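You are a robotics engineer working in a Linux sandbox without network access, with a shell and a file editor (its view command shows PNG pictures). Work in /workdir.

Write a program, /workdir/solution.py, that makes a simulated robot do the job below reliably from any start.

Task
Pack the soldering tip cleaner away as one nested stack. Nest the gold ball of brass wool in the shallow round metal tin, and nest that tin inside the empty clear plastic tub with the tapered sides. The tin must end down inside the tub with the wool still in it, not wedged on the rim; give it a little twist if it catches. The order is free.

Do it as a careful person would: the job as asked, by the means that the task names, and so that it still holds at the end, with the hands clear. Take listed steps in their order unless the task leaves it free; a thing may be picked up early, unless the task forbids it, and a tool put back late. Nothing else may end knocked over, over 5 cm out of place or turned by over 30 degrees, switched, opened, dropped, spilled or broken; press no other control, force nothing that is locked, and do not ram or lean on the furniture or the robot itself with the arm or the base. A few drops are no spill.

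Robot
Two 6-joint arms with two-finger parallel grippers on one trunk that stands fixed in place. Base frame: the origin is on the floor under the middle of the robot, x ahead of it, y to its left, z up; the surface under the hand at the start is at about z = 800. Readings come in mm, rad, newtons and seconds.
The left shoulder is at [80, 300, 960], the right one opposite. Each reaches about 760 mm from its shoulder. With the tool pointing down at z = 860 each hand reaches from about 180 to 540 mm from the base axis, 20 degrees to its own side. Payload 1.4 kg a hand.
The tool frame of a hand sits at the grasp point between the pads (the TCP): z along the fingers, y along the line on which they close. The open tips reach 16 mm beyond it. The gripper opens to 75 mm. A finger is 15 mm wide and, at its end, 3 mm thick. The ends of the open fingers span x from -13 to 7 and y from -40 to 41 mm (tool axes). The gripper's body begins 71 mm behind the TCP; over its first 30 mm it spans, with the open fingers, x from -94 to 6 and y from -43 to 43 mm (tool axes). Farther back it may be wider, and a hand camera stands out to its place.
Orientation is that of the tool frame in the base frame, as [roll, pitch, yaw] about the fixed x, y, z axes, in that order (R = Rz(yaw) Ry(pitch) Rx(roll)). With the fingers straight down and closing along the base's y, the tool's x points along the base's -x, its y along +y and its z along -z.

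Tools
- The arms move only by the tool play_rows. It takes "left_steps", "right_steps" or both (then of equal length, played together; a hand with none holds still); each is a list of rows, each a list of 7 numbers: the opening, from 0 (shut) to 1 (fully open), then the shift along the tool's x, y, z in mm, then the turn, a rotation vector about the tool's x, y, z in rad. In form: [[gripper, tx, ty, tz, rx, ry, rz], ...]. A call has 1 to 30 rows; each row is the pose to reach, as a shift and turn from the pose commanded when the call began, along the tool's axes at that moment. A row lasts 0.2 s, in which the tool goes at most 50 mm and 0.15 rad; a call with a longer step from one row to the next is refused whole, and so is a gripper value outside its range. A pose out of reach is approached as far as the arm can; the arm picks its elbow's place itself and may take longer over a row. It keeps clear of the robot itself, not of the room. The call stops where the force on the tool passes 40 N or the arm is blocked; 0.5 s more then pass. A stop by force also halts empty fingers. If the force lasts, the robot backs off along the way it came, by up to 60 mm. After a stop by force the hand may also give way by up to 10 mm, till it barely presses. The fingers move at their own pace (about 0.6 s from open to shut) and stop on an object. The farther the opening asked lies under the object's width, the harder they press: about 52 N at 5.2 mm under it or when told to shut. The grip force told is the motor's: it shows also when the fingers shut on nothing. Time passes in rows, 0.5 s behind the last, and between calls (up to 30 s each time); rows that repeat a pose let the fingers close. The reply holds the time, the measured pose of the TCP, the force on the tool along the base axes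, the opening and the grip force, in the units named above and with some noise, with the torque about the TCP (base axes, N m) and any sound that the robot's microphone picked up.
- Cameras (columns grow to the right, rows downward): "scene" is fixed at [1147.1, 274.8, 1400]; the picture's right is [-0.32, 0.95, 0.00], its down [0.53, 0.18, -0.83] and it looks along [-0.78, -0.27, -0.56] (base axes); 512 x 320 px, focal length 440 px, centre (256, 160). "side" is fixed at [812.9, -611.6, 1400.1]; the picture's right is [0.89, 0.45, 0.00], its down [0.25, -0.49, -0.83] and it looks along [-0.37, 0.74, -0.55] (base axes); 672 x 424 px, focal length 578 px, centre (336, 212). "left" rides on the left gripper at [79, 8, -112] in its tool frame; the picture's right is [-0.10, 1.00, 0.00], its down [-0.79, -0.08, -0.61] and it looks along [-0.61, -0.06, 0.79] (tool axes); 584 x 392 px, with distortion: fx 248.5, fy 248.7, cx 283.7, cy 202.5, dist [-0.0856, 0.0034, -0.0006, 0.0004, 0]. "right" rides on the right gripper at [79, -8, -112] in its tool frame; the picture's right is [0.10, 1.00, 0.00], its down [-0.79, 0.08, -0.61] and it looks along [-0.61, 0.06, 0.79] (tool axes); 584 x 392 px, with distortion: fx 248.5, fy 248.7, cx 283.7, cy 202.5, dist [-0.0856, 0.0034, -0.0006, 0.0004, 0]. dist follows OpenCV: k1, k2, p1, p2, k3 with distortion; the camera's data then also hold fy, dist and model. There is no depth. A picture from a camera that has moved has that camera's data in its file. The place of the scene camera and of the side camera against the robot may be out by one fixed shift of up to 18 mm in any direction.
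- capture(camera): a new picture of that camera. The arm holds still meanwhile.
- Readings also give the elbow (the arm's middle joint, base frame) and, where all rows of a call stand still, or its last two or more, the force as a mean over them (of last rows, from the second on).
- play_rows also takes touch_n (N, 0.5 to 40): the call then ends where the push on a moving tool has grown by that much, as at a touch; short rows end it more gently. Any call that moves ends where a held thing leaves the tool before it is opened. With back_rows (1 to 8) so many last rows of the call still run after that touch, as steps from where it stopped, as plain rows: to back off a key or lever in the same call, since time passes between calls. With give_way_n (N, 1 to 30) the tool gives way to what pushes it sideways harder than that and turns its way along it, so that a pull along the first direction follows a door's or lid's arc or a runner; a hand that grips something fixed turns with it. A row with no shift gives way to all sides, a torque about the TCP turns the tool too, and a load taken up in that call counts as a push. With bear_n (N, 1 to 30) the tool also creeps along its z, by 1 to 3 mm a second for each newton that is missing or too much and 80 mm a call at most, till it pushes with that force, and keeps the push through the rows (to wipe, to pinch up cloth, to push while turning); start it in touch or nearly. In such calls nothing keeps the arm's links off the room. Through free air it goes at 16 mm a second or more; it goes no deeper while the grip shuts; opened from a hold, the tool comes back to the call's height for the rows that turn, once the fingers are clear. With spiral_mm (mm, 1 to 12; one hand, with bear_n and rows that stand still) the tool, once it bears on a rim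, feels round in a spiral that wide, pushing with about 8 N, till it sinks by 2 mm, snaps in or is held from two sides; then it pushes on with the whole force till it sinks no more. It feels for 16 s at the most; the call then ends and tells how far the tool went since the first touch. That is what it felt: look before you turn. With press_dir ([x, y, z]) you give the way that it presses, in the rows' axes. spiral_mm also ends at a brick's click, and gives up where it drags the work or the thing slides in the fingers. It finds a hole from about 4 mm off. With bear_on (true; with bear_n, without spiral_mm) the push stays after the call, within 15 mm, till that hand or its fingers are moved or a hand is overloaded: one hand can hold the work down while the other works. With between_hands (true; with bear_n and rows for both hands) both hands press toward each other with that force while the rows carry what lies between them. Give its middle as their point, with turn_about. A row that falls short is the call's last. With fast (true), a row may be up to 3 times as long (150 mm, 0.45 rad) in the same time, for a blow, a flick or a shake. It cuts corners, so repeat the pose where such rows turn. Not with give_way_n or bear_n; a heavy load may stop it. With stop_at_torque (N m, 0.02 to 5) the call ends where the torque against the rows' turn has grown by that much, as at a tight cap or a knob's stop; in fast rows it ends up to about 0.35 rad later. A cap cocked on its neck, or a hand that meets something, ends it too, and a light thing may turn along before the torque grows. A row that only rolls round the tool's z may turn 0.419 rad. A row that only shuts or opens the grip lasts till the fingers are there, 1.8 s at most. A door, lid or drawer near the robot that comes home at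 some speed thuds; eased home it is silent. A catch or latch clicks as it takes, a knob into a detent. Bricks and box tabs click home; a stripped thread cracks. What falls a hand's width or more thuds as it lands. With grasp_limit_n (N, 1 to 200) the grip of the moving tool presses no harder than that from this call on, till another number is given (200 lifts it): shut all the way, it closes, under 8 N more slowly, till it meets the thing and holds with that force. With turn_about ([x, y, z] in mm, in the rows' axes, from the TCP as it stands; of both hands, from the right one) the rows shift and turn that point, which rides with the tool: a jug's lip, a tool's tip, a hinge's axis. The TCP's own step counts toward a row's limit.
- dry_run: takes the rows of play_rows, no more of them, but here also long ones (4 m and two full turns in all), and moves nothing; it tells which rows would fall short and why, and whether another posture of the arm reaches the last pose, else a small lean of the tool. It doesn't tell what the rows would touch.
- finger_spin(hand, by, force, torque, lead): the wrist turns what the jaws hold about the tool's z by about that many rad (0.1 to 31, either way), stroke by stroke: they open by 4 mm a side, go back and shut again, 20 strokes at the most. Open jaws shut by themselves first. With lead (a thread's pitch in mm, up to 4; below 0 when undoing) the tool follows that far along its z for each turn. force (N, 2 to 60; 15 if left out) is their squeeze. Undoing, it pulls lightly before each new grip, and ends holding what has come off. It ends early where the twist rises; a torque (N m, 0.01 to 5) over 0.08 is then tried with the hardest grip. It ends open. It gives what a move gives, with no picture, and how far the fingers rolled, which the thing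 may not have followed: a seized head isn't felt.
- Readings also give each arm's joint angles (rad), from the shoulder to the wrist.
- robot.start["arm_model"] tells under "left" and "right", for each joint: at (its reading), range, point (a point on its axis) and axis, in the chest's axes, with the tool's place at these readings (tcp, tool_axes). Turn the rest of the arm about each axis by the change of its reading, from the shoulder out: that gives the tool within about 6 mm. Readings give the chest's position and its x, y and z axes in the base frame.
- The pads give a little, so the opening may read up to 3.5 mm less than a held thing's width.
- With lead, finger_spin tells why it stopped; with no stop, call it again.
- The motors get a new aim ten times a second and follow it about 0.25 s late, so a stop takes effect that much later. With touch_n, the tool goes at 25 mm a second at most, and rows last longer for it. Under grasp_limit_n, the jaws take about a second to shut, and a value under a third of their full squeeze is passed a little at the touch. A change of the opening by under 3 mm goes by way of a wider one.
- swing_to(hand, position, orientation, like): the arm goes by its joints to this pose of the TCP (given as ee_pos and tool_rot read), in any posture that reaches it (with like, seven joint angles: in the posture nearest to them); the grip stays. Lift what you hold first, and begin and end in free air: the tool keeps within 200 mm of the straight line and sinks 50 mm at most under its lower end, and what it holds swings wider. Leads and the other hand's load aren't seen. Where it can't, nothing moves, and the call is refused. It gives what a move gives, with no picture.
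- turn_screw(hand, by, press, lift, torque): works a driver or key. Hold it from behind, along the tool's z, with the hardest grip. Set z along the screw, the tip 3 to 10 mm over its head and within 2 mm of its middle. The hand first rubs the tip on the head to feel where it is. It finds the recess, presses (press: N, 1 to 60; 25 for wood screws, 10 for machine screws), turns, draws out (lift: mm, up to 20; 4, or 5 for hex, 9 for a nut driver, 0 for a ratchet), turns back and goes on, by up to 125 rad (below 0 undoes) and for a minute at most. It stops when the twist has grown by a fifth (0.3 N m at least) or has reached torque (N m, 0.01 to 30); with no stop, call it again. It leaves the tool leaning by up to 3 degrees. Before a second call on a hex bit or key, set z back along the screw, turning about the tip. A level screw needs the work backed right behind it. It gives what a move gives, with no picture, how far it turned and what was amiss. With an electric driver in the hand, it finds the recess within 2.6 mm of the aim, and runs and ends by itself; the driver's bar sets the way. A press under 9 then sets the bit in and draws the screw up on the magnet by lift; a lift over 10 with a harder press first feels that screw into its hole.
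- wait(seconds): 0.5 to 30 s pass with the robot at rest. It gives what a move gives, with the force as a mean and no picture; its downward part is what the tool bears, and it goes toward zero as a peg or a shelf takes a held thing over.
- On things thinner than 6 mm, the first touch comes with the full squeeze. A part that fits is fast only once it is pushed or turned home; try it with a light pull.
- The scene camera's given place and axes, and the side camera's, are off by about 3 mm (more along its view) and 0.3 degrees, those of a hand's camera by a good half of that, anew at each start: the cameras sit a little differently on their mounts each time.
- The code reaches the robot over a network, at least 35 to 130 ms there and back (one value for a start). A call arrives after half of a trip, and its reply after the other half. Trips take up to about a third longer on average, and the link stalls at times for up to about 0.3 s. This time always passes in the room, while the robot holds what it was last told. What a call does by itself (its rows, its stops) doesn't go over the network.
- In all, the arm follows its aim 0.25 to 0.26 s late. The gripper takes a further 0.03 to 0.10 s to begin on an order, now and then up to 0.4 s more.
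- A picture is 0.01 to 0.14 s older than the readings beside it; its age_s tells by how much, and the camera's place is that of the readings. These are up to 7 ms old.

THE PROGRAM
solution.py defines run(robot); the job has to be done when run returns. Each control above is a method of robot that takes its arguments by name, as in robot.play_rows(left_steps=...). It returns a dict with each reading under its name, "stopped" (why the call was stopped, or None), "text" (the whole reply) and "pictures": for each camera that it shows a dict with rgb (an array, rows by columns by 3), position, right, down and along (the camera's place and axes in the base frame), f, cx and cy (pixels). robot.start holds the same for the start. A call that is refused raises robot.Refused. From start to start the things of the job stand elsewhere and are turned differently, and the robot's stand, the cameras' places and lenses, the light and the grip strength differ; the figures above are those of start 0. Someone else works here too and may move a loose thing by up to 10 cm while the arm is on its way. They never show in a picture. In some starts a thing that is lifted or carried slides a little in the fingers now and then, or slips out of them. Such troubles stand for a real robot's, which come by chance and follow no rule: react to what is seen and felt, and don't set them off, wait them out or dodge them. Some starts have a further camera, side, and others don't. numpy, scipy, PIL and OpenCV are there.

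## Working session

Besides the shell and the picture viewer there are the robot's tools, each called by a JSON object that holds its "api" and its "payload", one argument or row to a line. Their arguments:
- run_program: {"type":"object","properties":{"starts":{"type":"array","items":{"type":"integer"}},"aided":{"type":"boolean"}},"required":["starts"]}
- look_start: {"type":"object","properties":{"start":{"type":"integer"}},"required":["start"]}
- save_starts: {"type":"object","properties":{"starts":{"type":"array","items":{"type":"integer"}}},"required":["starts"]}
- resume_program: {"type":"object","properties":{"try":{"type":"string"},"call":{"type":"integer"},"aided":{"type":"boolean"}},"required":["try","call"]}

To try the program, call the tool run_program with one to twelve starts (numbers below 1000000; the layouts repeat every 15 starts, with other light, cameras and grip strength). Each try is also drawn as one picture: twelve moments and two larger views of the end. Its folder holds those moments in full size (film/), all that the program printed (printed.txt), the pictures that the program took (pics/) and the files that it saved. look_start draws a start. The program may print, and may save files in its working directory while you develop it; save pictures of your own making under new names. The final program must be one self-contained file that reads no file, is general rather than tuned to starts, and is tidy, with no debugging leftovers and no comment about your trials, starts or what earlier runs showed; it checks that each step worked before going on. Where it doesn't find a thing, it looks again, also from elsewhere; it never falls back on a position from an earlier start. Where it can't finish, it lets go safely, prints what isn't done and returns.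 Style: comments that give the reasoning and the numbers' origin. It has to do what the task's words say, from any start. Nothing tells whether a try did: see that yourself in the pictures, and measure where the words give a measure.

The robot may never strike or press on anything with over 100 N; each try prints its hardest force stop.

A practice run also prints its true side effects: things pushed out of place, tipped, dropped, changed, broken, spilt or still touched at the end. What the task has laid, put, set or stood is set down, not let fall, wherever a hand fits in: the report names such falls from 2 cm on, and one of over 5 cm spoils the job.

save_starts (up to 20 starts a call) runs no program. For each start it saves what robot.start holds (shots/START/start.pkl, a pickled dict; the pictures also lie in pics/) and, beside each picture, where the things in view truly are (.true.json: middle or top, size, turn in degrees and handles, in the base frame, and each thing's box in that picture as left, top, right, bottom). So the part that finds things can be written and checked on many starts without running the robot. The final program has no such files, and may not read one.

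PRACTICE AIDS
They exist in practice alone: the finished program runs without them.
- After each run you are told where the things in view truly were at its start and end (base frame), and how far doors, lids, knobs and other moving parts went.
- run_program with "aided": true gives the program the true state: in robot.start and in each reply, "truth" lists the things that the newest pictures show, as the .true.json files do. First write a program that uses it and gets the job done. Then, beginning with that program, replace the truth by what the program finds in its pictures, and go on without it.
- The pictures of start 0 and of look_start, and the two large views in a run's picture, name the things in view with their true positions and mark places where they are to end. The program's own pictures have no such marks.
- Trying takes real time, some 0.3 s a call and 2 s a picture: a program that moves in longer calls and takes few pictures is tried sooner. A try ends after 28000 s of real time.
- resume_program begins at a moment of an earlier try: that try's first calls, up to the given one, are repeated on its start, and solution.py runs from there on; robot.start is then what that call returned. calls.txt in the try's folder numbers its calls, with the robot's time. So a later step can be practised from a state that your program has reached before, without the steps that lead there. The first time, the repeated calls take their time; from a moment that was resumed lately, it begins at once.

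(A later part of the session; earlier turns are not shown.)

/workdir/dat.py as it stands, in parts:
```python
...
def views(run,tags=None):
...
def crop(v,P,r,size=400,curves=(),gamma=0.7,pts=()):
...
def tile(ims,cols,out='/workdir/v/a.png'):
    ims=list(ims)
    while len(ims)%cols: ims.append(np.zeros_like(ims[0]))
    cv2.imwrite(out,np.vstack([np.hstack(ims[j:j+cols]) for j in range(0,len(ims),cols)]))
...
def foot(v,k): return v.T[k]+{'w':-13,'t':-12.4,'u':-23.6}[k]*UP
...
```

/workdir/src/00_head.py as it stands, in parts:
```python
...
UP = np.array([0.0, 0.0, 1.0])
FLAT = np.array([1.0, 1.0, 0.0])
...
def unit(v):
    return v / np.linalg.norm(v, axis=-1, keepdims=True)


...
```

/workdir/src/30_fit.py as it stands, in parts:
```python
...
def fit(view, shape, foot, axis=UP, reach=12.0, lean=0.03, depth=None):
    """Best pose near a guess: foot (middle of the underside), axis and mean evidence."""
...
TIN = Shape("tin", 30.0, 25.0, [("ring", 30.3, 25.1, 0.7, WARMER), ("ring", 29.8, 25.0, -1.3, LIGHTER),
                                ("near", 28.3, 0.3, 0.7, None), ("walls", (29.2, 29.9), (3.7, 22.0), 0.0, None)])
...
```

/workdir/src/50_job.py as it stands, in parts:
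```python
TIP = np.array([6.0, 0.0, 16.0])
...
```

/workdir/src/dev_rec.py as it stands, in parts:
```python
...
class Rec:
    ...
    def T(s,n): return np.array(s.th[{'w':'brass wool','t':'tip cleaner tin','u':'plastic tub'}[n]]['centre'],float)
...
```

```bash
cd /workdir; cat src/00_head.py src/10_view.py src/20_track.py src/30_fit.py
```

```text
import cv2
import numpy as np
from scipy.optimize import least_squares
from scipy.spatial.transform import Rotation

UP = np.array([0.0, 0.0, 1.0])
FLAT = np.array([1.0, 1.0, 0.0])
TABLE = 800.0


class Trouble(Exception):
    """A step has not worked; the job takes stock and goes on from there."""


def turn(vector):
    """Rotation matrix of a rotation vector."""
    return cv2.Rodrigues(np.asarray(vector, float))[0]


def turn_vector(matrix):
    return Rotation.from_matrix(matrix).as_rotvec()


def unit(v):
    return v / np.linalg.norm(v, axis=-1, keepdims=True)


def heading(azimuth):
    return np.array([np.cos(azimuth), np.sin(azimuth), 0.0])


def tool_axes(azimuth, tilt):
    """Tool leaning by `tilt` from straight down toward `azimuth`, fingers closing level."""
    return turn(UP * azimuth) @ turn([0.0, -tilt, 0.0]) @ np.diag([-1.0, 1.0, -1.0])


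class View:
    """A picture with its camera's lens and pose, and the bench's height as that pose has it."""

    def __init__(self, picture):
        self.rgb = np.ascontiguousarray(picture["rgb"], np.uint8)
        self.focal = np.array([picture["f"], picture.get("fy") or picture["f"]], float)
        self.centre = np.array([picture["cx"], picture["cy"]], float)
        dist = picture.get("dist")
        self.dist = np.zeros(5) if dist is None else np.array(dist, float)
        self.place = np.array(picture["position"], float)
        axes = np.array([picture["right"], picture["down"], picture["along"]], float).T
        self.axes = Rotation.from_matrix(axes).as_matrix()
        self.free = np.ones(self.rgb.shape[:2], np.float32)
        self.cache = {}

    def project(self, points):
        """Pixels of base-frame points; points far outside the view land outside the picture."""
        c = (np.asarray(points, float) - self.place) @ self.axes
        depth = np.maximum(c[..., 2], 1e-6)
        x, y = np.clip(c[..., 0] / depth, -1.6, 1.6), np.clip(c[..., 1] / depth, -1.2, 1.2)
        k1, k2, p1, p2, k3 = self.dist
        r2 = x * x + y * y
        gain = 1 + r2 * (k1 + r2 * (k2 + r2 * k3))
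        u = x * gain + 2 * p1 * x * y + p2 * (r2 + 2 * x * x)
        v = y * gain + 2 * p2 * x * y + p1 * (r2 + 2 * y * y)
        return np.stack([u, v], -1) * self.focal + self.centre

    def rays(self, pixels):
        """Unit rays, in the camera's axes, through these pixels."""
        lens = np.array([[self.focal[0], 0, self.centre[0]], [0, self.focal[1], self.centre[1]], [0, 0, 1]])
        flat = cv2.undistortPointsIter(np.asarray(pixels, float).reshape(-1, 1, 2), lens, self.dist,
                                       None, None, (cv2.TERM_CRITERIA_COUNT, 20, 0)).reshape(-1, 2)
        return unit(np.c_[flat, np.ones(len(flat))])


    def ride(self, tcp, tool):
        """Notes the hand's read pose, and the camera's place and axes on that hand."""
        self.read = tcp, tool
        self.seat = tool.T @ (self.place - tcp), tool.T @ self.axes

    def carry(self, tcp, tool):
        """Puts the camera where it is with the hand at this pose."""
        self.place, self.axes = tcp + tool @ self.seat[0], tool @ self.seat[1]

    def hide(self, corners):
        """Marks what lies behind a convex body, with 2 pixels to spare."""
        hull = cv2.convexHull(np.round(self.project(corners)).astype(np.int32))
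        cv2.fillConvexPoly(self.free, hull, 0)
        cv2.polylines(self.free, [hull], True, 0, 4)

    def hide_fingers(self, tcp, axes, width):
        profile = [(16, -4, 3), (0, -20, 5.5), (-12, -32, 7.5), (-25, -45, 12.5), (-50, -70, 24)]
        for sign in (-1, 1):
            for pair in zip(profile, profile[1:]):
                self.hide([tcp + axes @ [x, sign * (width / 2 + out), z]
                           for z, front, thick in pair for x, out in ((7, 0), (7, thick), (front, 0), (front, thick))])
        self.hide(tcp + grid([7, -90], [-70, 70], [-68, -80]) @ axes.T)

    def hide_thing(self, shape, foot, axis):
        side = unit(np.cross(axis, [1.0, 0.0, 0.0]))
        angle = np.linspace(0, 2 * np.pi, 32)[:, None]
        ring = foot + (shape.radius + 1) * (np.cos(angle) * side + np.sin(angle) * np.cross(axis, side))
        self.hide(np.r_[ring, ring + axis * shape.height])


class Mount:
    """How a hand truly sits against its readings, found from its camera's pictures.

    The read axes are out by up to 6 degrees, nearly the same turn in the tool's frame in every
    posture. That turn acts about the wrist, and the read place is right in the starting pose.
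    """

    WRIST = np.array([-43.0, 0.0, -200.0])

    def __init__(self, first_axes):
        self.first_axes = first_axes
        self.error = np.zeros(3)
        self.known = False
        self.table = TABLE

    def offset(self, read_axes, error=None):
        """True TCP less read TCP."""
        skew = turn(self.error if error is None else error)
        return (read_axes - self.first_axes) @ (self.WRIST - skew @ self.WRIST)

    def true_pose(self, tcp, axes, error=None):
        return tcp + self.offset(axes, error), axes @ turn(self.error if error is None else error)

    def read_pose(self, tcp, axes):
        read_axes = axes @ turn(self.error).T
        return tcp - self.offset(read_axes), read_axes

    @staticmethod
    def features(view):
        grey = cv2.cvtColor(view.rgb, cv2.COLOR_RGB2GRAY)
        grey = (255 * (grey / 255.0) ** 0.7).astype(np.uint8)
        mask = cv2.erode(view.free.astype(np.uint8), np.ones((15, 15)))
        points, words = cv2.SIFT_create(nfeatures=1500, contrastThreshold=0.01).detectAndCompute(grey, mask)
        if len(points) < 10:
            return np.zeros((0, 3)), None
        return view.rays([p.pt for p in points]), words

    @staticmethod
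    def match(a, b):
        if a["words"] is None or b["words"] is None:
            return None
        found = cv2.BFMatcher().knnMatch(a["words"], b["words"], k=2)
        good = [m for m, n in found if m.distance < 0.75 * n.distance]
        if len(good) < 15:
            return None
        ra, rb = a["rays"][[m.queryIdx for m in good]], b["rays"][[m.trainIdx for m in good]]
        _, fits = cv2.findEssentialMat(ra[:, :2] / ra[:, 2:], rb[:, :2] / rb[:, 2:], np.eye(3),
                                       cv2.RANSAC, 0.999, 0.004)
        if fits is None or np.count_nonzero(fits) < 12:
            return None
        return ra[fits.ravel() > 0], rb[fits.ravel() > 0]

    def calibrate(self, views):
        """Fits the error to these views, and corrects their poses; False if they share too little."""
        frames = [dict(zip(("rays", "words"), self.features(view))) for view in views]
        pairs = [(i, j, self.match(frames[i], frames[j])) for j in range(len(views)) for i in range(j)]
        pairs = [(i, j, *rays, (rays[0] @ views[i].axes.T)[:, 2] < -0.15) for i, j, rays in pairs if rays]
        if sum(len(pair[2]) for pair in pairs) < 80:
            return False

        def residuals(x, soft):
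            owns = x[4:].reshape(-1, 6)
            for view, own in zip(views, owns):
                tcp, axes = self.true_pose(*view.read, x[:3])
                view.carry(tcp + own[:3], turn(own[3:]) @ axes)
            out = []
            for i, j, rays_a, rays_b, below in pairs:
                pa, pb = views[i].place, views[j].place
                a, b, base = rays_a @ views[i].axes.T, rays_b @ views[j].axes.T, unit(pb - pa)
                na, nb = np.cross(base, a), np.cross(base, b)
                across = np.sum(na * b, 1) / np.sqrt(np.sum(na * na + nb * nb, 1) + 1e-9)
                spot = pa + a * ((x[3] - pa[2]) / np.minimum(a[:, 2], -0.05))[:, None]
                along = np.sum(unit(spot - pb) * np.cross(unit(nb), b), 1)
                out += [across / 0.0012, along[below] / 0.0018]
            r = np.concatenate(out) / soft
            r = np.sign(r) * np.sqrt(2 * np.log1p(r * r / 2))
            return np.r_[r, (owns / [1.0, 1.0, 1.0, 0.008, 0.008, 0.008]).ravel(), x[:3] / 0.1, (x[3] - TABLE) / 3.0]

        x = np.r_[self.error, TABLE, np.zeros(6 * len(views))]
        scale = np.r_[[0.01] * 3, 1.0, [1.0, 1.0, 1.0, 0.01, 0.01, 0.01] * len(views)]
        for soft in (20.0, 6.0, 2.0, 1.0):
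            x = least_squares(residuals, x, args=(soft,), x_scale=scale, max_nfev=12).x
        residuals(x, 1.0)
        self.error, self.table, self.known = x[:3], x[3], True
        return True


class Shape:
    """A round thing as the edges that it shows.

    An edge is (part, radius, height, bulge, contrast). `part` is a whole "ring", its "near" arc
    or the two side "walls" (radius and height then run from foot to top). The outline of a
    rounded edge lies `bulge` outside its middle line from wherever it is seen. `contrast` is the
    change of (brightness, warmth) on going outward, or None where the background decides it.
    """

    def __init__(self, name, radius, height, edges):
        self.name, self.radius, self.height, self.edges = name, radius, height, edges


def outline(view, shape, feet, axes, dense):
    """Edge pixels (poses, pieces, points, 2), their outward normals, and each piece's edge."""
    to_camera = view.place - feet
    near = unit(to_camera - axes * np.sum(to_camera * axes, -1, keepdims=True))
    basis = np.stack([near, np.cross(axes, near), np.broadcast_to(axes, near.shape)], 1)
    gap, rise = np.median(np.sum(to_camera * near, -1)), np.median(np.sum(to_camera * axes, -1))
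    points, ways, index = [], [], []
    for number, (part, radius, height, _, _) in enumerate(shape.edges):
        if part == "walls":
            slope = (radius[1] - radius[0]) / (height[1] - height[0])
            limb = np.arccos(np.clip((radius[0] + slope * (rise - height[0])) / gap, -1, 1))
            pieces = max(1, round((height[1] - height[0]) / 7))
            share = np.tile((np.arange(pieces * dense) + 0.5) / (pieces * dense), 2)
            angle = np.repeat([limb, -limb], pieces * dense)
            r, h = np.interp(share, (0, 1), radius), np.interp(share, (0, 1), height)
            way = np.c_[slope * np.cos(angle), slope * np.sin(angle), np.ones_like(angle)] * np.sign(angle)[:, None]
        else:
            span, pieces = (np.pi, 16) if part == "ring" else (np.arccos(min(0.9, radius / gap)) - 0.1, 7)
            angle = span * ((np.arange(pieces * dense) + 0.5) / (pieces * dense) * 2 - 1)
            r, h = radius, np.full(len(angle), height)
            way = np.c_[-np.sin(angle), np.cos(angle), 0 * angle]
        points.append(np.c_[r * np.cos(angle), r * np.sin(angle), h])
        ways.append(way)
        index += [number] * (len(angle) // dense)
    points, ways = ((np.concatenate(a) @ basis).reshape(len(feet), -1, dense, 3) for a in (points, ways))
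    points += feet[:, None, None]
    outward = unit(np.cross(points - view.place, ways))
    points += outward * np.array([edge[3] for edge in shape.edges])[index, None, None]
    pixels = view.project(points)
    way = unit(view.project(points + ways) - pixels + 1e-9)
    return pixels, np.stack([-way[..., 1], way[..., 0]], -1), np.array(index)


def sample(image, pixels):
    flat = pixels.astype(np.float32).reshape(pixels.shape[0], -1, 2)
    return cv2.remap(image, flat, None, cv2.INTER_LINEAR).reshape(pixels.shape[:-1] + (-1,))


def slopes(view, blur):
    """The picture's gradients in (brightness, warmth, greenness), relative to the local light."""
    if blur not in view.cache:
        mix = np.array([[1 / 3, 1 / 3, 1 / 3], [0.8, 0.0, -0.8], [-0.6, 1.2, -0.6]], np.float32)
        image = cv2.GaussianBlur(view.rgb.astype(np.float32) @ mix.T, (0, 0), blur)
        light = cv2.GaussianBlur(image[..., 0], (0, 0), 12)[..., None] + 10
        view.cache[blur] = [cv2.Sobel(image, -1, *d, ksize=1) * (0.5 + blur / 2) / light for d in ((1, 0), (0, 1))]
    return view.cache[blur]


def evidence(view, shape, feet, axes, blur, dense):
    """How well each piece of outline is borne out, and whether it is in sight: (poses, pieces)."""
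    pixels, normals, index = outline(view, shape, feet, axes, dense)
    by_x, by_y = (sample(image, pixels) for image in slopes(view, blur))
    step = np.mean(by_x * normals[..., :1] + by_y * normals[..., 1:], 2)
    size = np.linalg.norm(step, axis=-1)
    for number, edge in enumerate(shape.edges):
        if edge[4] is not None:
            size[:, index == number] = np.maximum(0, step[:, index == number, :2] @ edge[4])
    speckle = np.mean(np.abs(by_x[..., 0] * normals[..., 1] - by_y[..., 0] * normals[..., 0]), 2)
    return np.sqrt(size / (1 + (speckle / 0.08) ** 2) + 0.01) - 0.1, sample(view.free, pixels)[..., 0].min(2) > 0.9


def grid(*spans):
    return np.stack(np.meshgrid(*spans, indexing="ij"), -1).reshape(-1, len(spans))


def fit(view, shape, foot, axis=UP, reach=12.0, lean=0.03, depth=None):
    """Best pose near a guess: foot (middle of the underside), axis and mean evidence."""
    sight = unit(foot + axis * shape.height / 2 - view.place)
    side = unit(np.cross(sight, axis))
    ahead = np.cross(axis, side)
    pixel = np.linalg.norm(foot - view.place) / view.focal[0]
    deep = pixel * np.linalg.norm(foot - view.place) / shape.radius
    shifts = np.array([side * pixel, np.cross(side, sight) * pixel, sight * deep])
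    depth = depth or reach
    slack = np.array([pixel / reach, pixel / reach, deep / depth])
    leans = np.array([side, ahead]) * pixel / shape.radius

    def poses(x):
        axes = unit(axis + x[:, 3:] @ leans)
        return foot + x[:, :3] @ shifts + (axis - axes) * shape.height / 2, axes

    def best(x, blur, dense, wide=False):
        worth, seen = evidence(view, shape, *poses(x), blur, dense)
        if wide:
            worth = np.where(seen, worth, 0.15).mean(1)
        else:
            seen = seen[len(x) // 2]
            worth = worth @ seen / max(seen.sum(), len(seen) / 3)
        cost = np.sum((x[:, 3:] @ leans / lean) ** 2, 1) + np.sum((x[:, :3] * slack) ** 2, 1) / 2
        k = np.argmax(worth - 0.004 * cost)
        return x[k], worth[k]

    def steps(limit, step):
        return np.arange(-np.ceil(limit / step), np.ceil(limit / step) + 0.5) * step

    across = steps(reach / pixel, 1.5)
    x, _ = best(grid(across, across, steps(depth / deep, 1.2), [0], [0]), 1.2, 3, True)
    x, _ = best(x + grid(*[steps(1.5, 0.5)] * 3, [0], [0]), 0.7, 5)
    for step in (0.8, 0.5, 0.3, 0.3, 0.15, 0.08, 0.04):
        x, worth = best(x + grid(*[[-step, 0, step]] * 5), 0.7, 6)
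    feet, axes = poses(x[None])
    return feet[0], axes[0], worth


LIGHTER, BLUER, WARMER = np.array([1.0, 0.0]), np.array([0.85, -0.55]), np.array([-0.25, 1.0])
WOOL = Shape("wool", 25.0, 26.0, [("near", 22.0, 1.4, 1.4, BLUER), ("walls", (23.6, 24.85), (2.5, 14.5), 0.0, BLUER)])
TIN = Shape("tin", 30.0, 25.0, [("ring", 30.3, 25.1, 0.7, WARMER), ("ring", 29.8, 25.0, -1.3, LIGHTER),
                                ("near", 28.3, 0.3, 0.7, None), ("walls", (29.2, 29.9), (3.7, 22.0), 0.0, None)])
TUB = Shape("tub", 43.0, 47.0, [("ring", 43.8, 44.2, 1.4, -BLUER), ("ring", 43.8, 44.2, -1.4, BLUER),
                                ("near", 34.8, 0.0, 1.0, -BLUER), ("walls", (35.5, 41.1), (1.5, 35.0), 0.0, -BLUER)])
```

```bash
cd /workdir; cat src/40_arm.py src/50_job.py src/dev_rec.py src/exp6.py
```

```text
class Arm:
    """One arm: kinematics, moves that allow for the joints' friction, and its camera."""

    BAND = np.array([2.5, 13.0, 8.0, 6.0, 3.0, 4.0]) * 1e-3

    def __init__(self, robot, side):
        self.robot, self.side, self.reply = robot, side, robot.start
        model = robot.start["arm_model"][side]
        self.used = [i for i, (low, high) in enumerate(model["range"]) if high > low]
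        chest = np.array(robot.start["chest position"], float)
        self.home = np.array(model["at"])[self.used]
        self.limits = np.array(model["range"])[self.used]
        self.points = np.array(model["point"])[self.used] + chest
        self.hinges = unit(np.array(model["axis"])[self.used])
        self.model_tcp = np.array(model["tcp"]) + chest
        self.model_axes = Rotation.from_matrix(np.array(model["tool_axes"]).T).as_matrix()
        self.play = np.zeros(6)
        self.opening = 1.0
        self.mount = Mount(self.read_axes)
        self.rest = self.tcp
        self.base = self.points[0] * FLAT

    @property
    def read_tcp(self):
        return np.array(self.reply[self.side + "_ee_pos"], float)

    @property
    def tcp(self):
        return self.mount.true_pose(self.read_tcp, self.read_axes)[0]

    @property
    def read_axes(self):
        return Rotation.from_euler("xyz", self.reply[self.side + "_tool_rot"]).as_matrix()

    @property
    def axes(self):
        return self.mount.true_pose(self.read_tcp, self.read_axes)[1]

    @property
    def width(self):
        return self.reply[self.side + "_gripper_width"]

    def azimuth(self, point):
        d = np.asarray(point[:2]) - self.points[0, :2]
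        return np.arctan2(d[1], d[0])

    def forward(self, q):
        """TCP, tool axes and Jacobian at these joint angles."""
        rot, shift, hinges, points = np.eye(3), np.zeros(3), [], []
        for point, hinge, angle in zip(self.points, self.hinges, q - self.home):
            points.append(rot @ point + shift)
            hinges.append(rot @ hinge)
            rot = rot @ turn(hinge * angle)
            shift = points[-1] - rot @ point
        tcp = rot @ self.model_tcp + shift
        return tcp, rot @ self.model_axes, np.c_[np.cross(hinges, tcp - np.array(points)), hinges].T

    def inverse(self, tcp, axes, q):
        """Joint angles for a pose, sought from q, and whether they reach it."""
        weight = np.array([1, 1, 1, 200, 200, 200.0])
        low, high = self.limits[:, 0].copy(), self.limits[:, 1]
        low[2] = 0.3
        for _ in range(40):
            p, rot, jac = self.forward(q)
            miss = np.r_[tcp - p, turn_vector(axes @ rot.T)] * weight
            if np.abs(miss).max() < 0.01:
                return q, True
            jac = jac * weight[:, None]
            step = np.linalg.solve(jac.T @ jac + 4 * np.eye(6), jac.T @ miss)
            q = np.clip(q + step * min(1, 0.4 / np.abs(step).max()), low, high)
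        return q, False

    def joints(self):
        read = np.array(self.reply[self.side + "_joint angles"])[self.used]
        return self.inverse(self.read_tcp, self.read_axes, read)[0]

    def follow(self, path, lead):
        """Plays joint-space waypoints; with `lead`, each joint is led by its dead band."""
        q = self.joints()
        base, base_axes, _ = self.forward(q + self.play)
        rows, play = [], self.play
        for goal in path:
            if lead:
                play = play + (np.sign(goal - q) * self.BAND - play) * np.minimum(1, np.abs(goal - q) / 0.002)
            q = goal
            p, rot, _ = self.forward(q + play)
            rows.append([float(v) for v in (self.opening, *base_axes.T @ (p - base), *turn_vector(base_axes.T @ rot))])
        self.reply = self.robot.play_rows(**{self.side + "_steps": rows + rows[-1:] * lead})
        self.play = np.clip(play + q - self.joints(), -self.BAND, self.BAND)
        if self.reply["stopped"]:
            raise Trouble(f"the {self.side} arm was stopped: {self.reply['stopped']}")

    def move(self, tcp, axes=None, pace=25.0):
        """Straight to a true pose at `pace` mm a row; False if the way leaves the arm's reach."""
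        start, start_axes, q = self.tcp, self.axes, self.joints()
        swing = np.zeros(3) if axes is None else turn_vector(axes @ start_axes.T)
        count = int(np.clip(np.ceil(max(np.linalg.norm(tcp - start) / pace, np.linalg.norm(swing) / 0.09)), 1, 29))
        path = []
        for share in np.arange(1, count + 1) / count:
            pose = self.mount.read_pose(start + (tcp - start) * share, turn(swing * share) @ start_axes)
            q, reached = self.inverse(*pose, q)
            if not reached:
                break
            path.append(q)
        if path:
            self.follow(path, lead=True)
        return reached

    def step(self, shift):
        q, reached = self.inverse(self.read_tcp + shift, self.read_axes, self.joints())
        if not reached:
            raise Trouble(f"the {self.side} arm is at the end of its reach")
        self.follow([q], lead=False)

    def centre(self, goal, within=1.0):
        """Small level steps till the TCP is over the goal."""
        for _ in range(10):
            miss = (goal - self.tcp) * FLAT
            if np.linalg.norm(miss) < within:
                return
            self.step(np.clip(miss * 0.9, -4, 4) + UP * np.clip(goal[2] - self.tcp[2], -2, 2))

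    def sink(self, goal):
        """Down to the goal in short steps; False if something holds the hand up."""
        pressed = 0.0
        for _ in range(40):
            miss = goal - self.tcp
            if miss[2] > -1.0:
                return True
            across = np.clip(miss * FLAT * 0.7, -1.5, 1.5) * (np.linalg.norm(miss[:2]) > 0.6) * (pressed == 0)
            down = np.clip(-miss[2], 2.5, 4.0)
            self.step(across - UP * down)
            pressed = pressed + down if goal[2] - self.tcp[2] - miss[2] < 0.7 else 0.0
            if pressed > 9:
                break
        return False

    def grip(self, width, force=None):
        self.opening = float(np.clip(width / 75.0, 0, 1))
        options = {} if force is None else {"grasp_limit_n": force}
        self.reply = self.robot.play_rows(**{self.side + "_steps": [[self.opening] + [0.0] * 6] * 3}, **options)

    def look(self):
        view = View(self.robot.capture(camera=self.side)["pictures"][self.side])
        view.hide_fingers(self.read_tcp, self.read_axes, self.width)
        view.ride(self.read_tcp, self.read_axes)
        view.carry(self.tcp, self.axes)
        return view


TIP = np.array([6.0, 0.0, 16.0])
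GRIP_HEIGHT = {WOOL: 12.0, TIN: 15.0}
STEEPEST, FLATTEST = np.radians(30), np.radians(57)


class Job:
    def __init__(self, robot):
        self.robot = robot
        self.arms = [Arm(robot, side) for side in ("left", "right")]
        self.arm = None
        self.places = {}
        self.held = None

    def use(self, arm):
        """Makes this the working arm; the other one goes back to its own side first."""
        if self.arm not in (None, arm):
            self.park()
        self.arm = arm
        if not arm.mount.known:
            self.survey()

    def rise(self):
        arm = self.arm
        if arm.tcp[2] < TABLE + 85:
            arm.move(arm.tcp * FLAT + UP * (TABLE + 90) - heading(arm.azimuth(arm.tcp)) * 10, pace=12.0)

    def park(self):
        self.rise()
        arm, self.arm = self.arm, None
        arm.move(arm.tcp * FLAT + UP * (TABLE + 150) - heading(arm.azimuth(arm.tcp)) * 70)
        arm.move(arm.rest + UP * 60, tool_axes(0.0, 0.3), pace=35.0)

    def look_from(self, radius, azimuth, height, yaw, tilt):
        arm = self.arm
        self.rise()
        arm.move(arm.base + heading(azimuth) * radius + UP * (TABLE + height), tool_axes(yaw, tilt), pace=35.0)
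        return arm.look()

    def survey(self):
        arm = self.arm
        inward = -np.sign(arm.base[1])
        self.tag("survey")
        views = [self.look_from(radius, inward * azimuth, height, inward * yaw, tilt)
                 for radius, azimuth, height, yaw, tilt in SURVEY]
        if not arm.mount.known and not arm.mount.calibrate(views):
            raise Trouble(f"the {arm.side} hand's pictures share too little to calibrate it")
        self.note("mount", arm.side, np.degrees(arm.mount.error).round(1), round(arm.mount.table, 1))
        self.surveyed(views)
        for shape in (WOOL, TIN, TUB):
            if shape not in self.places:
                found = self.find(views, shape)
                if found is not None:
                    self.places[shape] = found

    def lookout(self, place):
        arm = self.arm
        azimuth = arm.azimuth(place)
        radius = np.clip(np.linalg.norm((place - arm.base) * FLAT) - 80, 330, 560)
        return self.look_from(radius, azimuth, 140, azimuth, 0.7)

    def locate(self, shape):
        self.tag(shape.name + " far")
        found = self.find([self.lookout(self.places[shape])], shape)
        if found is None:
            del self.places[shape]
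            raise Trouble(f"the {shape.name} is not where it was")
        self.places[shape] = found
        return found

    def follow(self, view, shape):
        foot, axis, worth = fit(view, shape, self.places[shape], reach=10.0)
        self.fitted(view, shape, foot, axis, worth)
        if worth < 0.25 or not self.plausible(view, shape, foot):
            foot = self.find([view], shape)
            if foot is None:
                raise Trouble(f"the {shape.name} is out of sight")
        moved = np.linalg.norm(foot - self.places[shape])
        self.places[shape] = foot
        return moved

    def least_tilt(self, arm, stops):
        """The most upright lean with which this arm's fingertips reach all these points."""
        q = arm.home
        for tilt in np.arange(STEEPEST, FLATTEST + 0.3, 0.0175):
            for point in stops:
                axes = tool_axes(arm.azimuth(point), tilt)
                true = point - axes @ TIP, axes
                (q, reached), (read, too) = arm.inverse(*true, arm.home), arm.inverse(*arm.mount.read_pose(*true), arm.home)
                if not (reached and too and q[2] > 0.55 and read[2] > 0.68):
                    break
            else:
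                break
        return tilt

    def stops(self, shape, vessel):
        return [self.places[shape] + UP * (GRIP_HEIGHT[shape] + 30),
                self.places[vessel] + UP * (GRIP_HEIGHT[shape] + vessel.height + 10)]

    def pick(self, shape, vessel):
        arm = self.arm
        arm.grip(75)
        stages, turns = [(15, 60), (0, 30)], 0
        while stages:
            back, up = stages[0]
            tilt = self.least_tilt(arm, self.stops(shape, vessel))
            if tilt > FLATTEST or turns > 6:
                raise Trouble(f"the {arm.side} arm cannot reach the {shape.name} and the {vessel.name}")
            azimuth = arm.azimuth(self.places[shape])
            axes = tool_axes(azimuth, tilt)
            grasp = UP * GRIP_HEIGHT[shape] + heading(azimuth) - axes @ TIP
            arm.move(self.places[shape] + grasp + UP * up - heading(azimuth) * back, axes, pace=15.0)
            self.tag(f"{shape.name} pick {up}")
            if self.follow(arm.look(), shape) > 15:
                self.rise()
                stages = [(15, 60), (0, 30)]
            else:
                stages.pop(0)
            turns += 1
        for up in (14, 0):
            grasp = self.places[shape] + UP * GRIP_HEIGHT[shape] + heading(azimuth) - arm.axes @ TIP
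            arm.centre(grasp * FLAT + UP * arm.tcp[2], 1.5)
            if not arm.sink(grasp + UP * up):
                raise Trouble(f"the hand met something on its way down to the {shape.name}")
            self.tag(f"{shape.name} pick {up}")
            if self.follow(arm.look(), shape) > 6:
                raise Trouble(f"the {shape.name} has moved")
        miss = self.places[shape] + UP * GRIP_HEIGHT[shape] + heading(azimuth) - arm.tcp - arm.axes @ TIP
        self.note("grasp", arm.side, "tilt", round(np.degrees(tilt)), "miss", (tool_axes(azimuth, 0) @ miss * [-1, 1, -1]).round(1))
        arm.grip(0, 25)
        if abs(arm.width - 2 * shape.radius + 1) > 3:
            raise Trouble(f"the fingers closed to {arm.width:.0f} mm, not on the {shape.name}")
        self.tag(f"{shape.name} grip")
        view = arm.look()
        foot, axis, worth = fit(view, shape, self.places[shape], reach=6.0, depth=2.0)
        self.fitted(view, shape, foot, axis, worth)
        self.held = shape, arm.axes.T @ (foot - arm.tcp), arm.axes.T @ UP
        self.note("held", arm.width, self.held[1].round(1))
        return tilt

    def look_past_load(self):
        arm = self.arm
        shape, foot, axis = self.held
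        view = arm.look()
        foot, axis, worth = fit(view, shape, arm.tcp + arm.axes @ foot, arm.axes @ axis, reach=6.0, depth=0.5)
        self.fitted(view, shape, foot, axis, worth)
        self.held = shape, arm.axes.T @ (foot - arm.tcp), arm.axes.T @ axis
        self.note("held", arm.width, self.held[1].round(1))
        view.hide_thing(shape, foot, axis)
        return view

    def put(self, vessel, tilt):
        arm = self.arm
        shape = self.held[0]

        def pose(foot):
            axes = tool_axes(arm.azimuth(foot), tilt)
            return foot - axes @ self.held[1], axes

        def over(height, ahead=0.0):
            place = self.places[vessel]
            return place + UP * height + heading(arm.azimuth(place)) * ahead - arm.axes @ self.held[1]

        arm.move(*pose(self.places[shape] + UP * 33), pace=10.0)
        way = (self.places[shape] - self.places[vessel]) * FLAT
        beside = self.places[vessel] + unit(way) * min(np.linalg.norm(way), shape.radius + vessel.radius + 15)
        arm.move(*pose(beside + UP * 33), pace=12.0)
        self.tag(f"{shape.name} carry 0")
        self.follow(self.look_past_load(), vessel)
        if vessel is TUB:
            arm.move(*pose(beside + UP * (vessel.height + 7)), pace=10.0)
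        arm.move(*pose(self.places[vessel] + UP * (vessel.height + 8)), pace=12.0)
        self.tag(f"{shape.name} carry 1")
        self.follow(self.look_past_load(), vessel)
        for ahead in (0.0, -3.5, 3.5, -7.0, 7.0):
            arm.centre(over(vessel.height + 6, ahead))
            self.note("aim", ahead, (arm.tcp - over(vessel.height + 6, ahead)).round(1), self.truth())
            if vessel is TUB:
                arm.sink(over(36, ahead))
            ok = arm.sink(over(14, ahead) if vessel is TIN else over(5, 3))
            height = arm.tcp[2] - over(0)[2]
            self.note("sunk", ok, round(height, 1), arm.width, self.truth())
            self.tag(f"{shape.name} low")
            arm.look()
            if height < vessel.height - 6:
                break
            arm.move(over(vessel.height + 7, ahead), pace=6.0)
            self.tag(f"{shape.name} carry 2")
            self.follow(self.look_past_load(), vessel)
        else:
            raise Trouble(f"the {shape.name} does not go into the {vessel.name}")
        arm.grip(arm.width + 5)
        self.held = None
        self.note("open", self.truth())
        arm.move(arm.tcp + UP * 30, pace=8.0)
        self.note("up", self.truth())
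        arm.grip(75)
        self.tag(f"{shape.name} up")
        arm.look()

    def transfer(self, shape, vessel):
        self.use(min(self.arms, key=lambda arm: self.least_tilt(arm, self.stops(shape, vessel))))
        self.locate(vessel)
        self.locate(shape)
        self.put(vessel, self.pick(shape, vessel))
        self.tag(f"{shape.name} check")
        self.lookout(self.places[vessel])


SURVEY = [(367, 0.19, 190, 0.3, 0.5), (444, 0.39, 190, 0.45, 0.55), (471, 0.30, 135, 0.45, 0.65), (444, 0.135, 150, 0.5, 0.7)]

import pickle, time as _time
class Rec:
    """dev only: records calls, readings and truth"""
    def __init__(s, robot):
        s.r=robot; s.start=robot.start; s.Refused=robot.Refused; s.log=[]; s.th={}; s.tag=''; s.last=robot.start; s.note('start',{},robot.start)
    def note(s,name,kw,r):
        t=r.get('truth') or []
        if isinstance(t,dict): t=t['things']
        for x in t: s.th[x['name']]=x
        s.log.append(dict(name=name,kw=kw,tag=s.tag,reply={k:v for k,v in r.items() if k!='truth'},truth={k:dict(v) for k,v in s.th.items()}))
    def __getattr__(s,name):
        def f(**kw):
            r=getattr(s.r,name)(**kw); s.note(name,kw,r); return r
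        return f
    def T(s,n): return np.array(s.th[{'w':'brass wool','t':'tip cleaner tin','u':'plastic tub'}[n]]['centre'],float)
    def ts(s):
        return ' '.join(f"{n[-3:]}{'%d,%d,%d'%tuple(s.th[n]['centre'])}/{s.th[n]['tilt']}" for n in('brass wool','tip cleaner tin','plastic tub') if n in s.th)
    def say(s,*a): s.lines.append(' '.join(str(x) for x in a))
    lines=[]
    def save(s):
        pickle.dump(s.log,open('log.pkl','wb')); open('notes.txt','w').write('\n'.join(s.lines)+'\n')
_look=Arm.look
def _look2(self):
    v=_look(self); v.entry=self.robot.log[-1]
    v.entry.update(view=dict(place=v.place.copy(),axes=v.axes.copy()),tcp=self.tcp,tool=self.axes,width=self.width,error=self.mount.error)
    return v
Arm.look=_look2
KEY={WOOL:'w',TIN:'t',TUB:'u'}
def tfoot(R,sh): k=KEY[sh]; return R.T(k)+{'w':-13,'t':-12.4,'u':-23.6}[k]*UP
def _tag(s,t): s.robot.tag=t
def _surveyed(s,views):
    for v in views:
        tool=v.axes@v.seat[1].T; v.entry.update(view=dict(place=v.place.copy(),axes=v.axes.copy()),tool=tool,tcp=v.place-tool@v.seat[0])
def _fitted(s,v,sh,f,a,w):
    R=s.robot
    if R.th: R.say('   ',R.tag,sh.name,(f-tfoot(R,sh)).round(1),np.degrees(a[:2]).round(1),round(w,2))
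Job.tag=_tag; Job.surveyed=_surveyed; Job.fitted=_fitted; Job.note=lambda s,*a:s.robot.say(*a); Job.truth=lambda s:s.robot.ts()

def _find(s,views,sh):
    R=s.robot
    if len(views)>1: return tfoot(R,sh)
    f,a,w=fit(views[0],sh,tfoot(R,sh),reach=16); s.fitted(views[0],sh,f,a,w)
    return f if w>0.2 else None
Job.find=_find
Job.plausible=lambda s,v,sh,f: np.linalg.norm(f-tfoot(s.robot,sh))<20
def run(robot):
  R=Rec(robot); R.lines=[]
  try:
    j=Job(R); j.use(j.arms[1])
    for k in range(5):
        try:
            for sh in (WOOL,TIN,TUB):
                if sh not in j.places or k: j.places[sh]=tfoot(R,sh)
            if np.linalg.norm(R.T('w')-R.T('t'))>8: j.transfer(WOOL,TIN)
            if np.linalg.norm(R.T('u')-R.T('t'))>15: j.transfer(TIN,TUB)
            break
        except Trouble as t:
            R.say('TROUBLE',t,R.ts()); print(t); j.tag('trouble'); j.arm.look(); j.arm.grip(75); j.held=None; j.rise()
            if max(R.th[n]['tilt'] for n in('brass wool','tip cleaner tin'))>10: j.tag('odd'); j.lookout(R.T('w')); break
    j.park(); R.capture(camera='scene'); print(R.ts())
  finally: R.save()
```

```bash
cd /workdir; cat dat.py; ls runs/013_start5 runs/013_start5/film | head -40; sed -n 1,200p runs/013_start5/calls.txt | cut -c1-150 | sed -n 60,75p
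```

```text
import pickle,sys,glob,numpy as np,time,os
np.set_printoptions(linewidth=200,suppress=True,precision=1)
exec(''.join(open(f).read() for f in sorted(glob.glob('/workdir/src/[0-9]*.py'))))
FULL={'w':'brass wool','t':'tip cleaner tin','u':'plastic tub'}
def views(run,tags=None):
    L=pickle.load(open(run+'/log.pkl','rb')); out=[]
    for i,e in enumerate(L):
        if e['name']=='capture' and 'view' in e and (tags is None or e['tag'] in tags):
            h=e['kw']['camera']; v=View(e['reply']['pictures'][h]); v.place,v.axes=e['view']['place'],e['view']['axes']
            v.tag,v.tcp,v.tool,v.side,v.width,v.i,v.run=e['tag'],e['tcp'],e['tool'],h,e['width'],i,run
            v.T={k:np.array(e['truth'][n]['centre'],float) for k,n in FULL.items() if n in e['truth']}
            v.tilt={k:e['truth'][n]['tilt'] for k,n in FULL.items() if n in e['truth']}
            v.hide_fingers(v.tcp,v.tool,v.width); out.append(v)
    return out
def crop(v,P,r,size=400,curves=(),gamma=0.7,pts=()):
    c=v.project(P); d=(P-v.place)@v.axes[:,2]; h=r*v.focal[0]/d; s=size/(2*h)
    M=np.array([[-s,0,size/2+s*c[0]],[0,-s,size/2+s*c[1]]])
    im=cv2.warpAffine((255*(v.rgb[:,:,::-1]/255.)**gamma).astype(np.uint8),M,(size,size),flags=cv2.INTER_CUBIC)
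    for cu,col in curves:
        for u in v.project(cu)@M[:,:2].T+M[:,2]:
            if np.abs(u).max()<5000: cv2.circle(im,(int(round(u[0])),int(round(u[1]))),1,col,-1)
    for cu,col in pts:
        for u in cu@M[:,:2].T+M[:,2]:
            if np.abs(u).max()<5000: cv2.circle(im,(int(round(u[0])),int(round(u[1]))),1,col,-1)
    cv2.putText(im,v.run.split('_')[-1][5:]+' '+v.tag,(3,14),0,0.5,(0,255,255),1)
    return im
def tile(ims,cols,out='/workdir/v/a.png'):
    ims=list(ims)
    while len(ims)%cols: ims.append(np.zeros_like(ims[0]))
    cv2.imwrite(out,np.vstack([np.hstack(ims[j:j+cols]) for j in range(0,len(ims),cols)]))
SH={'w':WOOL,'t':TIN,'u':TUB}
def foot(v,k): return v.T[k]+{'w':-13,'t':-12.4,'u':-23.6}[k]*UP
def show(v,k,f,a,r=None,size=380):
    sh=SH[k]; p,w,i=outline(v,sh,f[None],a[None],3)
    p=p.reshape(-1,2); ok=sample(v.free,p[None])[0,:,0]>.9
    return crop(v,f+a*sh.height/2,r or sh.radius*1.45,size,pts=[(p[ok],(0,255,0)),(p[~ok],(0,0,255))])
runs/013_start5:
calls.txt
film
film.png
log.pkl
notes.txt
pics
printed.txt
solution.py

runs/013_start5/film:
00_0s.png
01_20s.png
02_36s.png
03_55s.png
04_72s.png
05_91s.png
06_117s.png
07_139s.png
08_165s.png
09_194s.png
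10_230s.png
11_248s.png
60 60.7 s capture
61 62.2 s play_rows
62 63.8 s play_rows
63 63.9 s capture
64 67.0 s play_rows
65 69.8 s play_rows
66 72.0 s play_rows
67 72.0 s capture
68 73.7 s play_rows
69 73.8 s capture
70 75.2 s play_rows
71 75.3 s capture
72 76.7 s play_rows
73 76.8 s capture
74 80.2 s play_rows
75 80.3 s capture
```

```bash
cd /workdir; cat > t1.py <<'E'
from dat import *
ims=[]
for r in ('013_start5','013_start1','013_start3'):
    vs=views('runs/'+r,['tin grip'])
    for v in vs[:2]:
        ln=np.linspace(0,1,12)[:,None]
        cur=[]
        for sg in(-1,1):
            y=sg*v.width/2
            a,b,c=[v.tcp+v.tool@np.array(p) for p in ([6,y,16],[-4,y,16],[6,y,-10])]
            cur+= [(a+(b-a)*ln,(0,255,0)),(a+(c-a)*ln,(0,255,255))]
        ims.append(crop(v,v.tcp+v.tool@[5,0,10],48,600,curves=cur))
tile(ims[1:],2)
E
python3 t1.py
```

```text
(no output)
```

View /workdir/v/a.png

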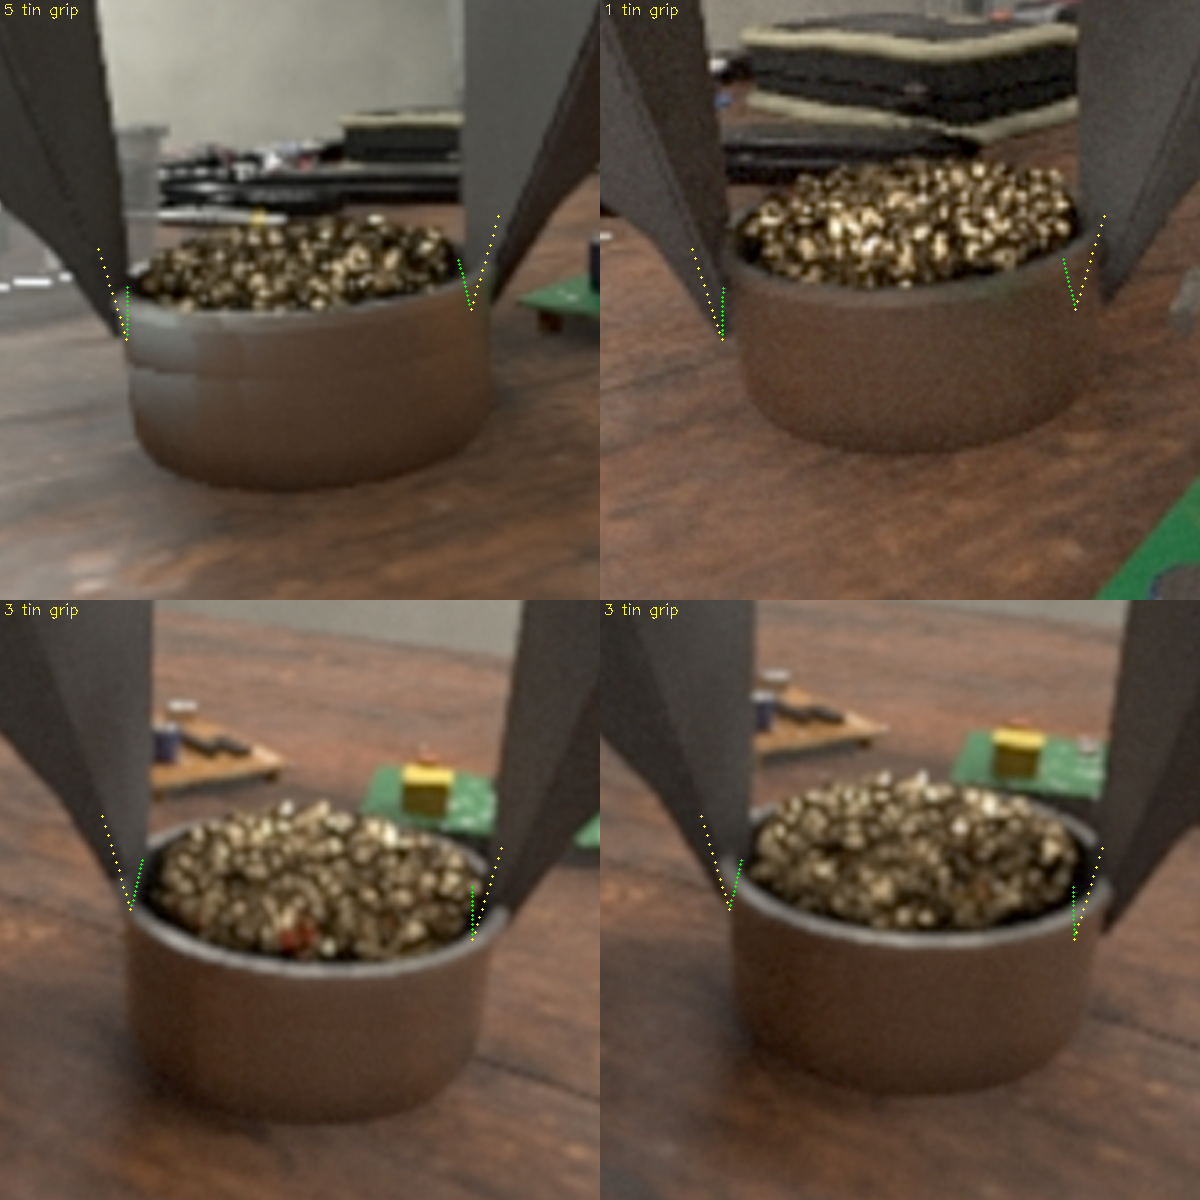

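```bash
cd /workdir; ls runs; cat > t2.py <<'E'
from dat import *
for r in sorted(glob.glob('runs/01[013]_*')):
    if not os.path.exists(r+'/log.pkl'): continue
    try: vs=views(r)
    except Exception as e: print(r,e); continue
    for v in vs:
        if 54<v.width<61 and 't' in v.T:
            f,a,w=fit(v,TIN,foot(v,'t'),reach=14,lean=0.06)
            tip=v.tcp+v.tool@TIP; h=unit(v.tool[:,2]*FLAT)
            d=tip-f
            print(r[5:],v.tag,v.side,'w',v.width,'tilt',round(np.degrees(np.arccos(-v.tool[2,2]))),'tip up %.1f fwd %.1f lat %.1f'%(d@a,d@h,d@np.cross(UP,h)),'worth %.2f'%w,'z',v.T['t'][2],v.tilt['t'])
E
python3 t2.py
```

```text
002_start0
003_start0
004_start0
005_start0
006_start12
007_start0
007_start21
007_start37
008_start13
009_start13
010_start1
010_start3
010_start5
011_start1
011_start3
011_start6
012_start1
013_start1
013_start2
013_start3
013_start5
010_start1 w open right w 55.1 tilt 43 tip up 24.8 fwd 1.9 lat -3.5 worth 0.27 z 812.0 0
010_start1 w up right w 55.1 tilt 40 tip up 37.8 fwd -8.2 lat -3.8 worth 0.31 z 812.0 0
010_start1 t grip left w 57.1 tilt 34 tip up 21.3 fwd -2.3 lat 2.5 worth 0.20 z 813.0 0
010_start3 w open left w 55.0 tilt 46 tip up 14.4 fwd -22.4 lat 1.0 worth 0.21 z 812.0 0
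010_start3 w up left w 55.0 tilt 44 tip up 33.8 fwd -33.5 lat 1.6 worth 0.28 z 812.0 0
010_start3 t grip right w 59.3 tilt 37 tip up 13.3 fwd -0.4 lat 1.7 worth 0.21 z 813.0 0
011_start1 w open right w 55.1 tilt 42 tip up 28.9 fwd -9.2 lat 0.8 worth 0.32 z 812.0 0
011_start1 w up right w 55.1 tilt 41 tip up 54.7 fwd -13.3 lat 0.1 worth 0.28 z 812.0 0
011_start1 t grip left w 57.1 tilt 35 tip up 19.1 fwd -6.9 lat 3.2 worth 0.22 z 813.0 0
011_start3 w open left w 55.0 tilt 45 tip up 32.0 fwd -7.3 lat 2.0 worth 0.25 z 812.0 0
011_start3 w up left w 55.0 tilt 45 tip up 58.7 fwd -12.2 lat 1.7 worth 0.26 z 812.0 0
011_start6 t grip left w 59.0 tilt 49 tip up 15.9 fwd -7.3 lat 0.3 worth 0.24 z 813.0 0
011_start6 t lift left w 59.0 tilt 47 tip up 16.0 fwd -7.1 lat -0.2 worth 0.22 z 856.0 1
011_start6 t carry 0 left w 59.0 tilt 49 tip up 16.8 fwd -8.9 lat 0.1 worth 0.20 z 869.0 2
011_start6 t carry 1 left w 59.0 tilt 49 tip up 15.7 fwd -7.4 lat -0.3 worth 0.22 z 865.0 1
011_start6 t carry 2 left w 59.0 tilt 49 tip up 16.3 fwd -8.3 lat -0.1 worth 0.21 z 870.0 1
011_start6 t down 2 left w 59.0 tilt 49 tip up 15.7 fwd -7.0 lat -0.4 worth 0.23 z 859.0 1
011_start6 t down 5 left w 59.0 tilt 49 tip up 15.5 fwd -7.1 lat -0.1 worth 0.18 z 838.0 1
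013_start1 tin grip left w 58.8 tilt 33 tip up 8.2 fwd -3.4 lat 2.3 worth 0.20 z 813.0 0
013_start1 tin carry 0 left w 58.8 tilt 32 tip up 7.3 fwd -3.1 lat 2.0 worth 0.19 z 840.0 1
013_start1 tin carry 1 left w 58.8 tilt 33 tip up 6.3 fwd -1.6 lat 3.0 worth 0.27 z 871.0 1
013_start1 tin low left w 58.8 tilt 37 tip up -0.4 fwd 13.6 lat 4.2 worth 0.17 z 830.0 3
013_start3 tin grip right w 56.9 tilt 32 tip up 16.7 fwd 1.1 lat 1.0 worth 0.26 z 813.0 0
013_start3 tin grip right w 57.3 tilt 31 tip up 12.4 fwd -0.5 lat 1.5 worth 0.28 z 813.0 0
013_start3 tin carry 0 right w 57.3 tilt 30 tip up 11.5 fwd -0.3 lat 2.2 worth 0.32 z 844.0 1
013_start3 tin carry 1 right w 56.9 tilt 31 tip up 16.9 fwd -1.2 lat 1.5 worth 0.24 z 868.0 2
013_start3 tin low right w 56.9 tilt 33 tip up 4.0 fwd 14.1 lat 1.7 worth 0.21 z 820.0 1
013_start5 tin grip left w 57.5 tilt 43 tip up 13.1 fwd 0.9 lat 1.4 worth 0.18 z 813.0 0
013_start5 tin grip left w 57.2 tilt 43 tip up 15.3 fwd 0.3 lat 1.4 worth 0.18 z 813.0 0
013_start5 tin grip left w 57.2 tilt 42 tip up 12.9 fwd 0.3 lat 1.2 worth 0.20 z 813.0 0
013_start5 tin grip left w 57.2 tilt 43 tip up 14.0 fwd 2.3 lat 1.1 worth 0.19 z 813.0 0
013_start5 tin carry 0 left w 57.0 tilt 42 tip up 17.5 fwd 0.8 lat 1.7 worth 0.19 z 839.0 4
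013_start5 trouble left w 57.0 tilt 42 tip up 17.3 fwd 1.2 lat 1.0 worth 0.19 z 838.0 4
013_start5 tin grip left w 57.2 tilt 43 tip up 13.9 fwd -0.1 lat 1.3 worth 0.21 z 813.0 0
013_start5 tin carry 0 left w 57.2 tilt 42 tip up 12.2 fwd 1.0 lat 1.1 worth 0.18 z 843.0 1
013_start5 trouble left w 57.2 tilt 42 tip up 12.8 fwd 0.4 lat 1.2 worth 0.18 z 843.0 1
```

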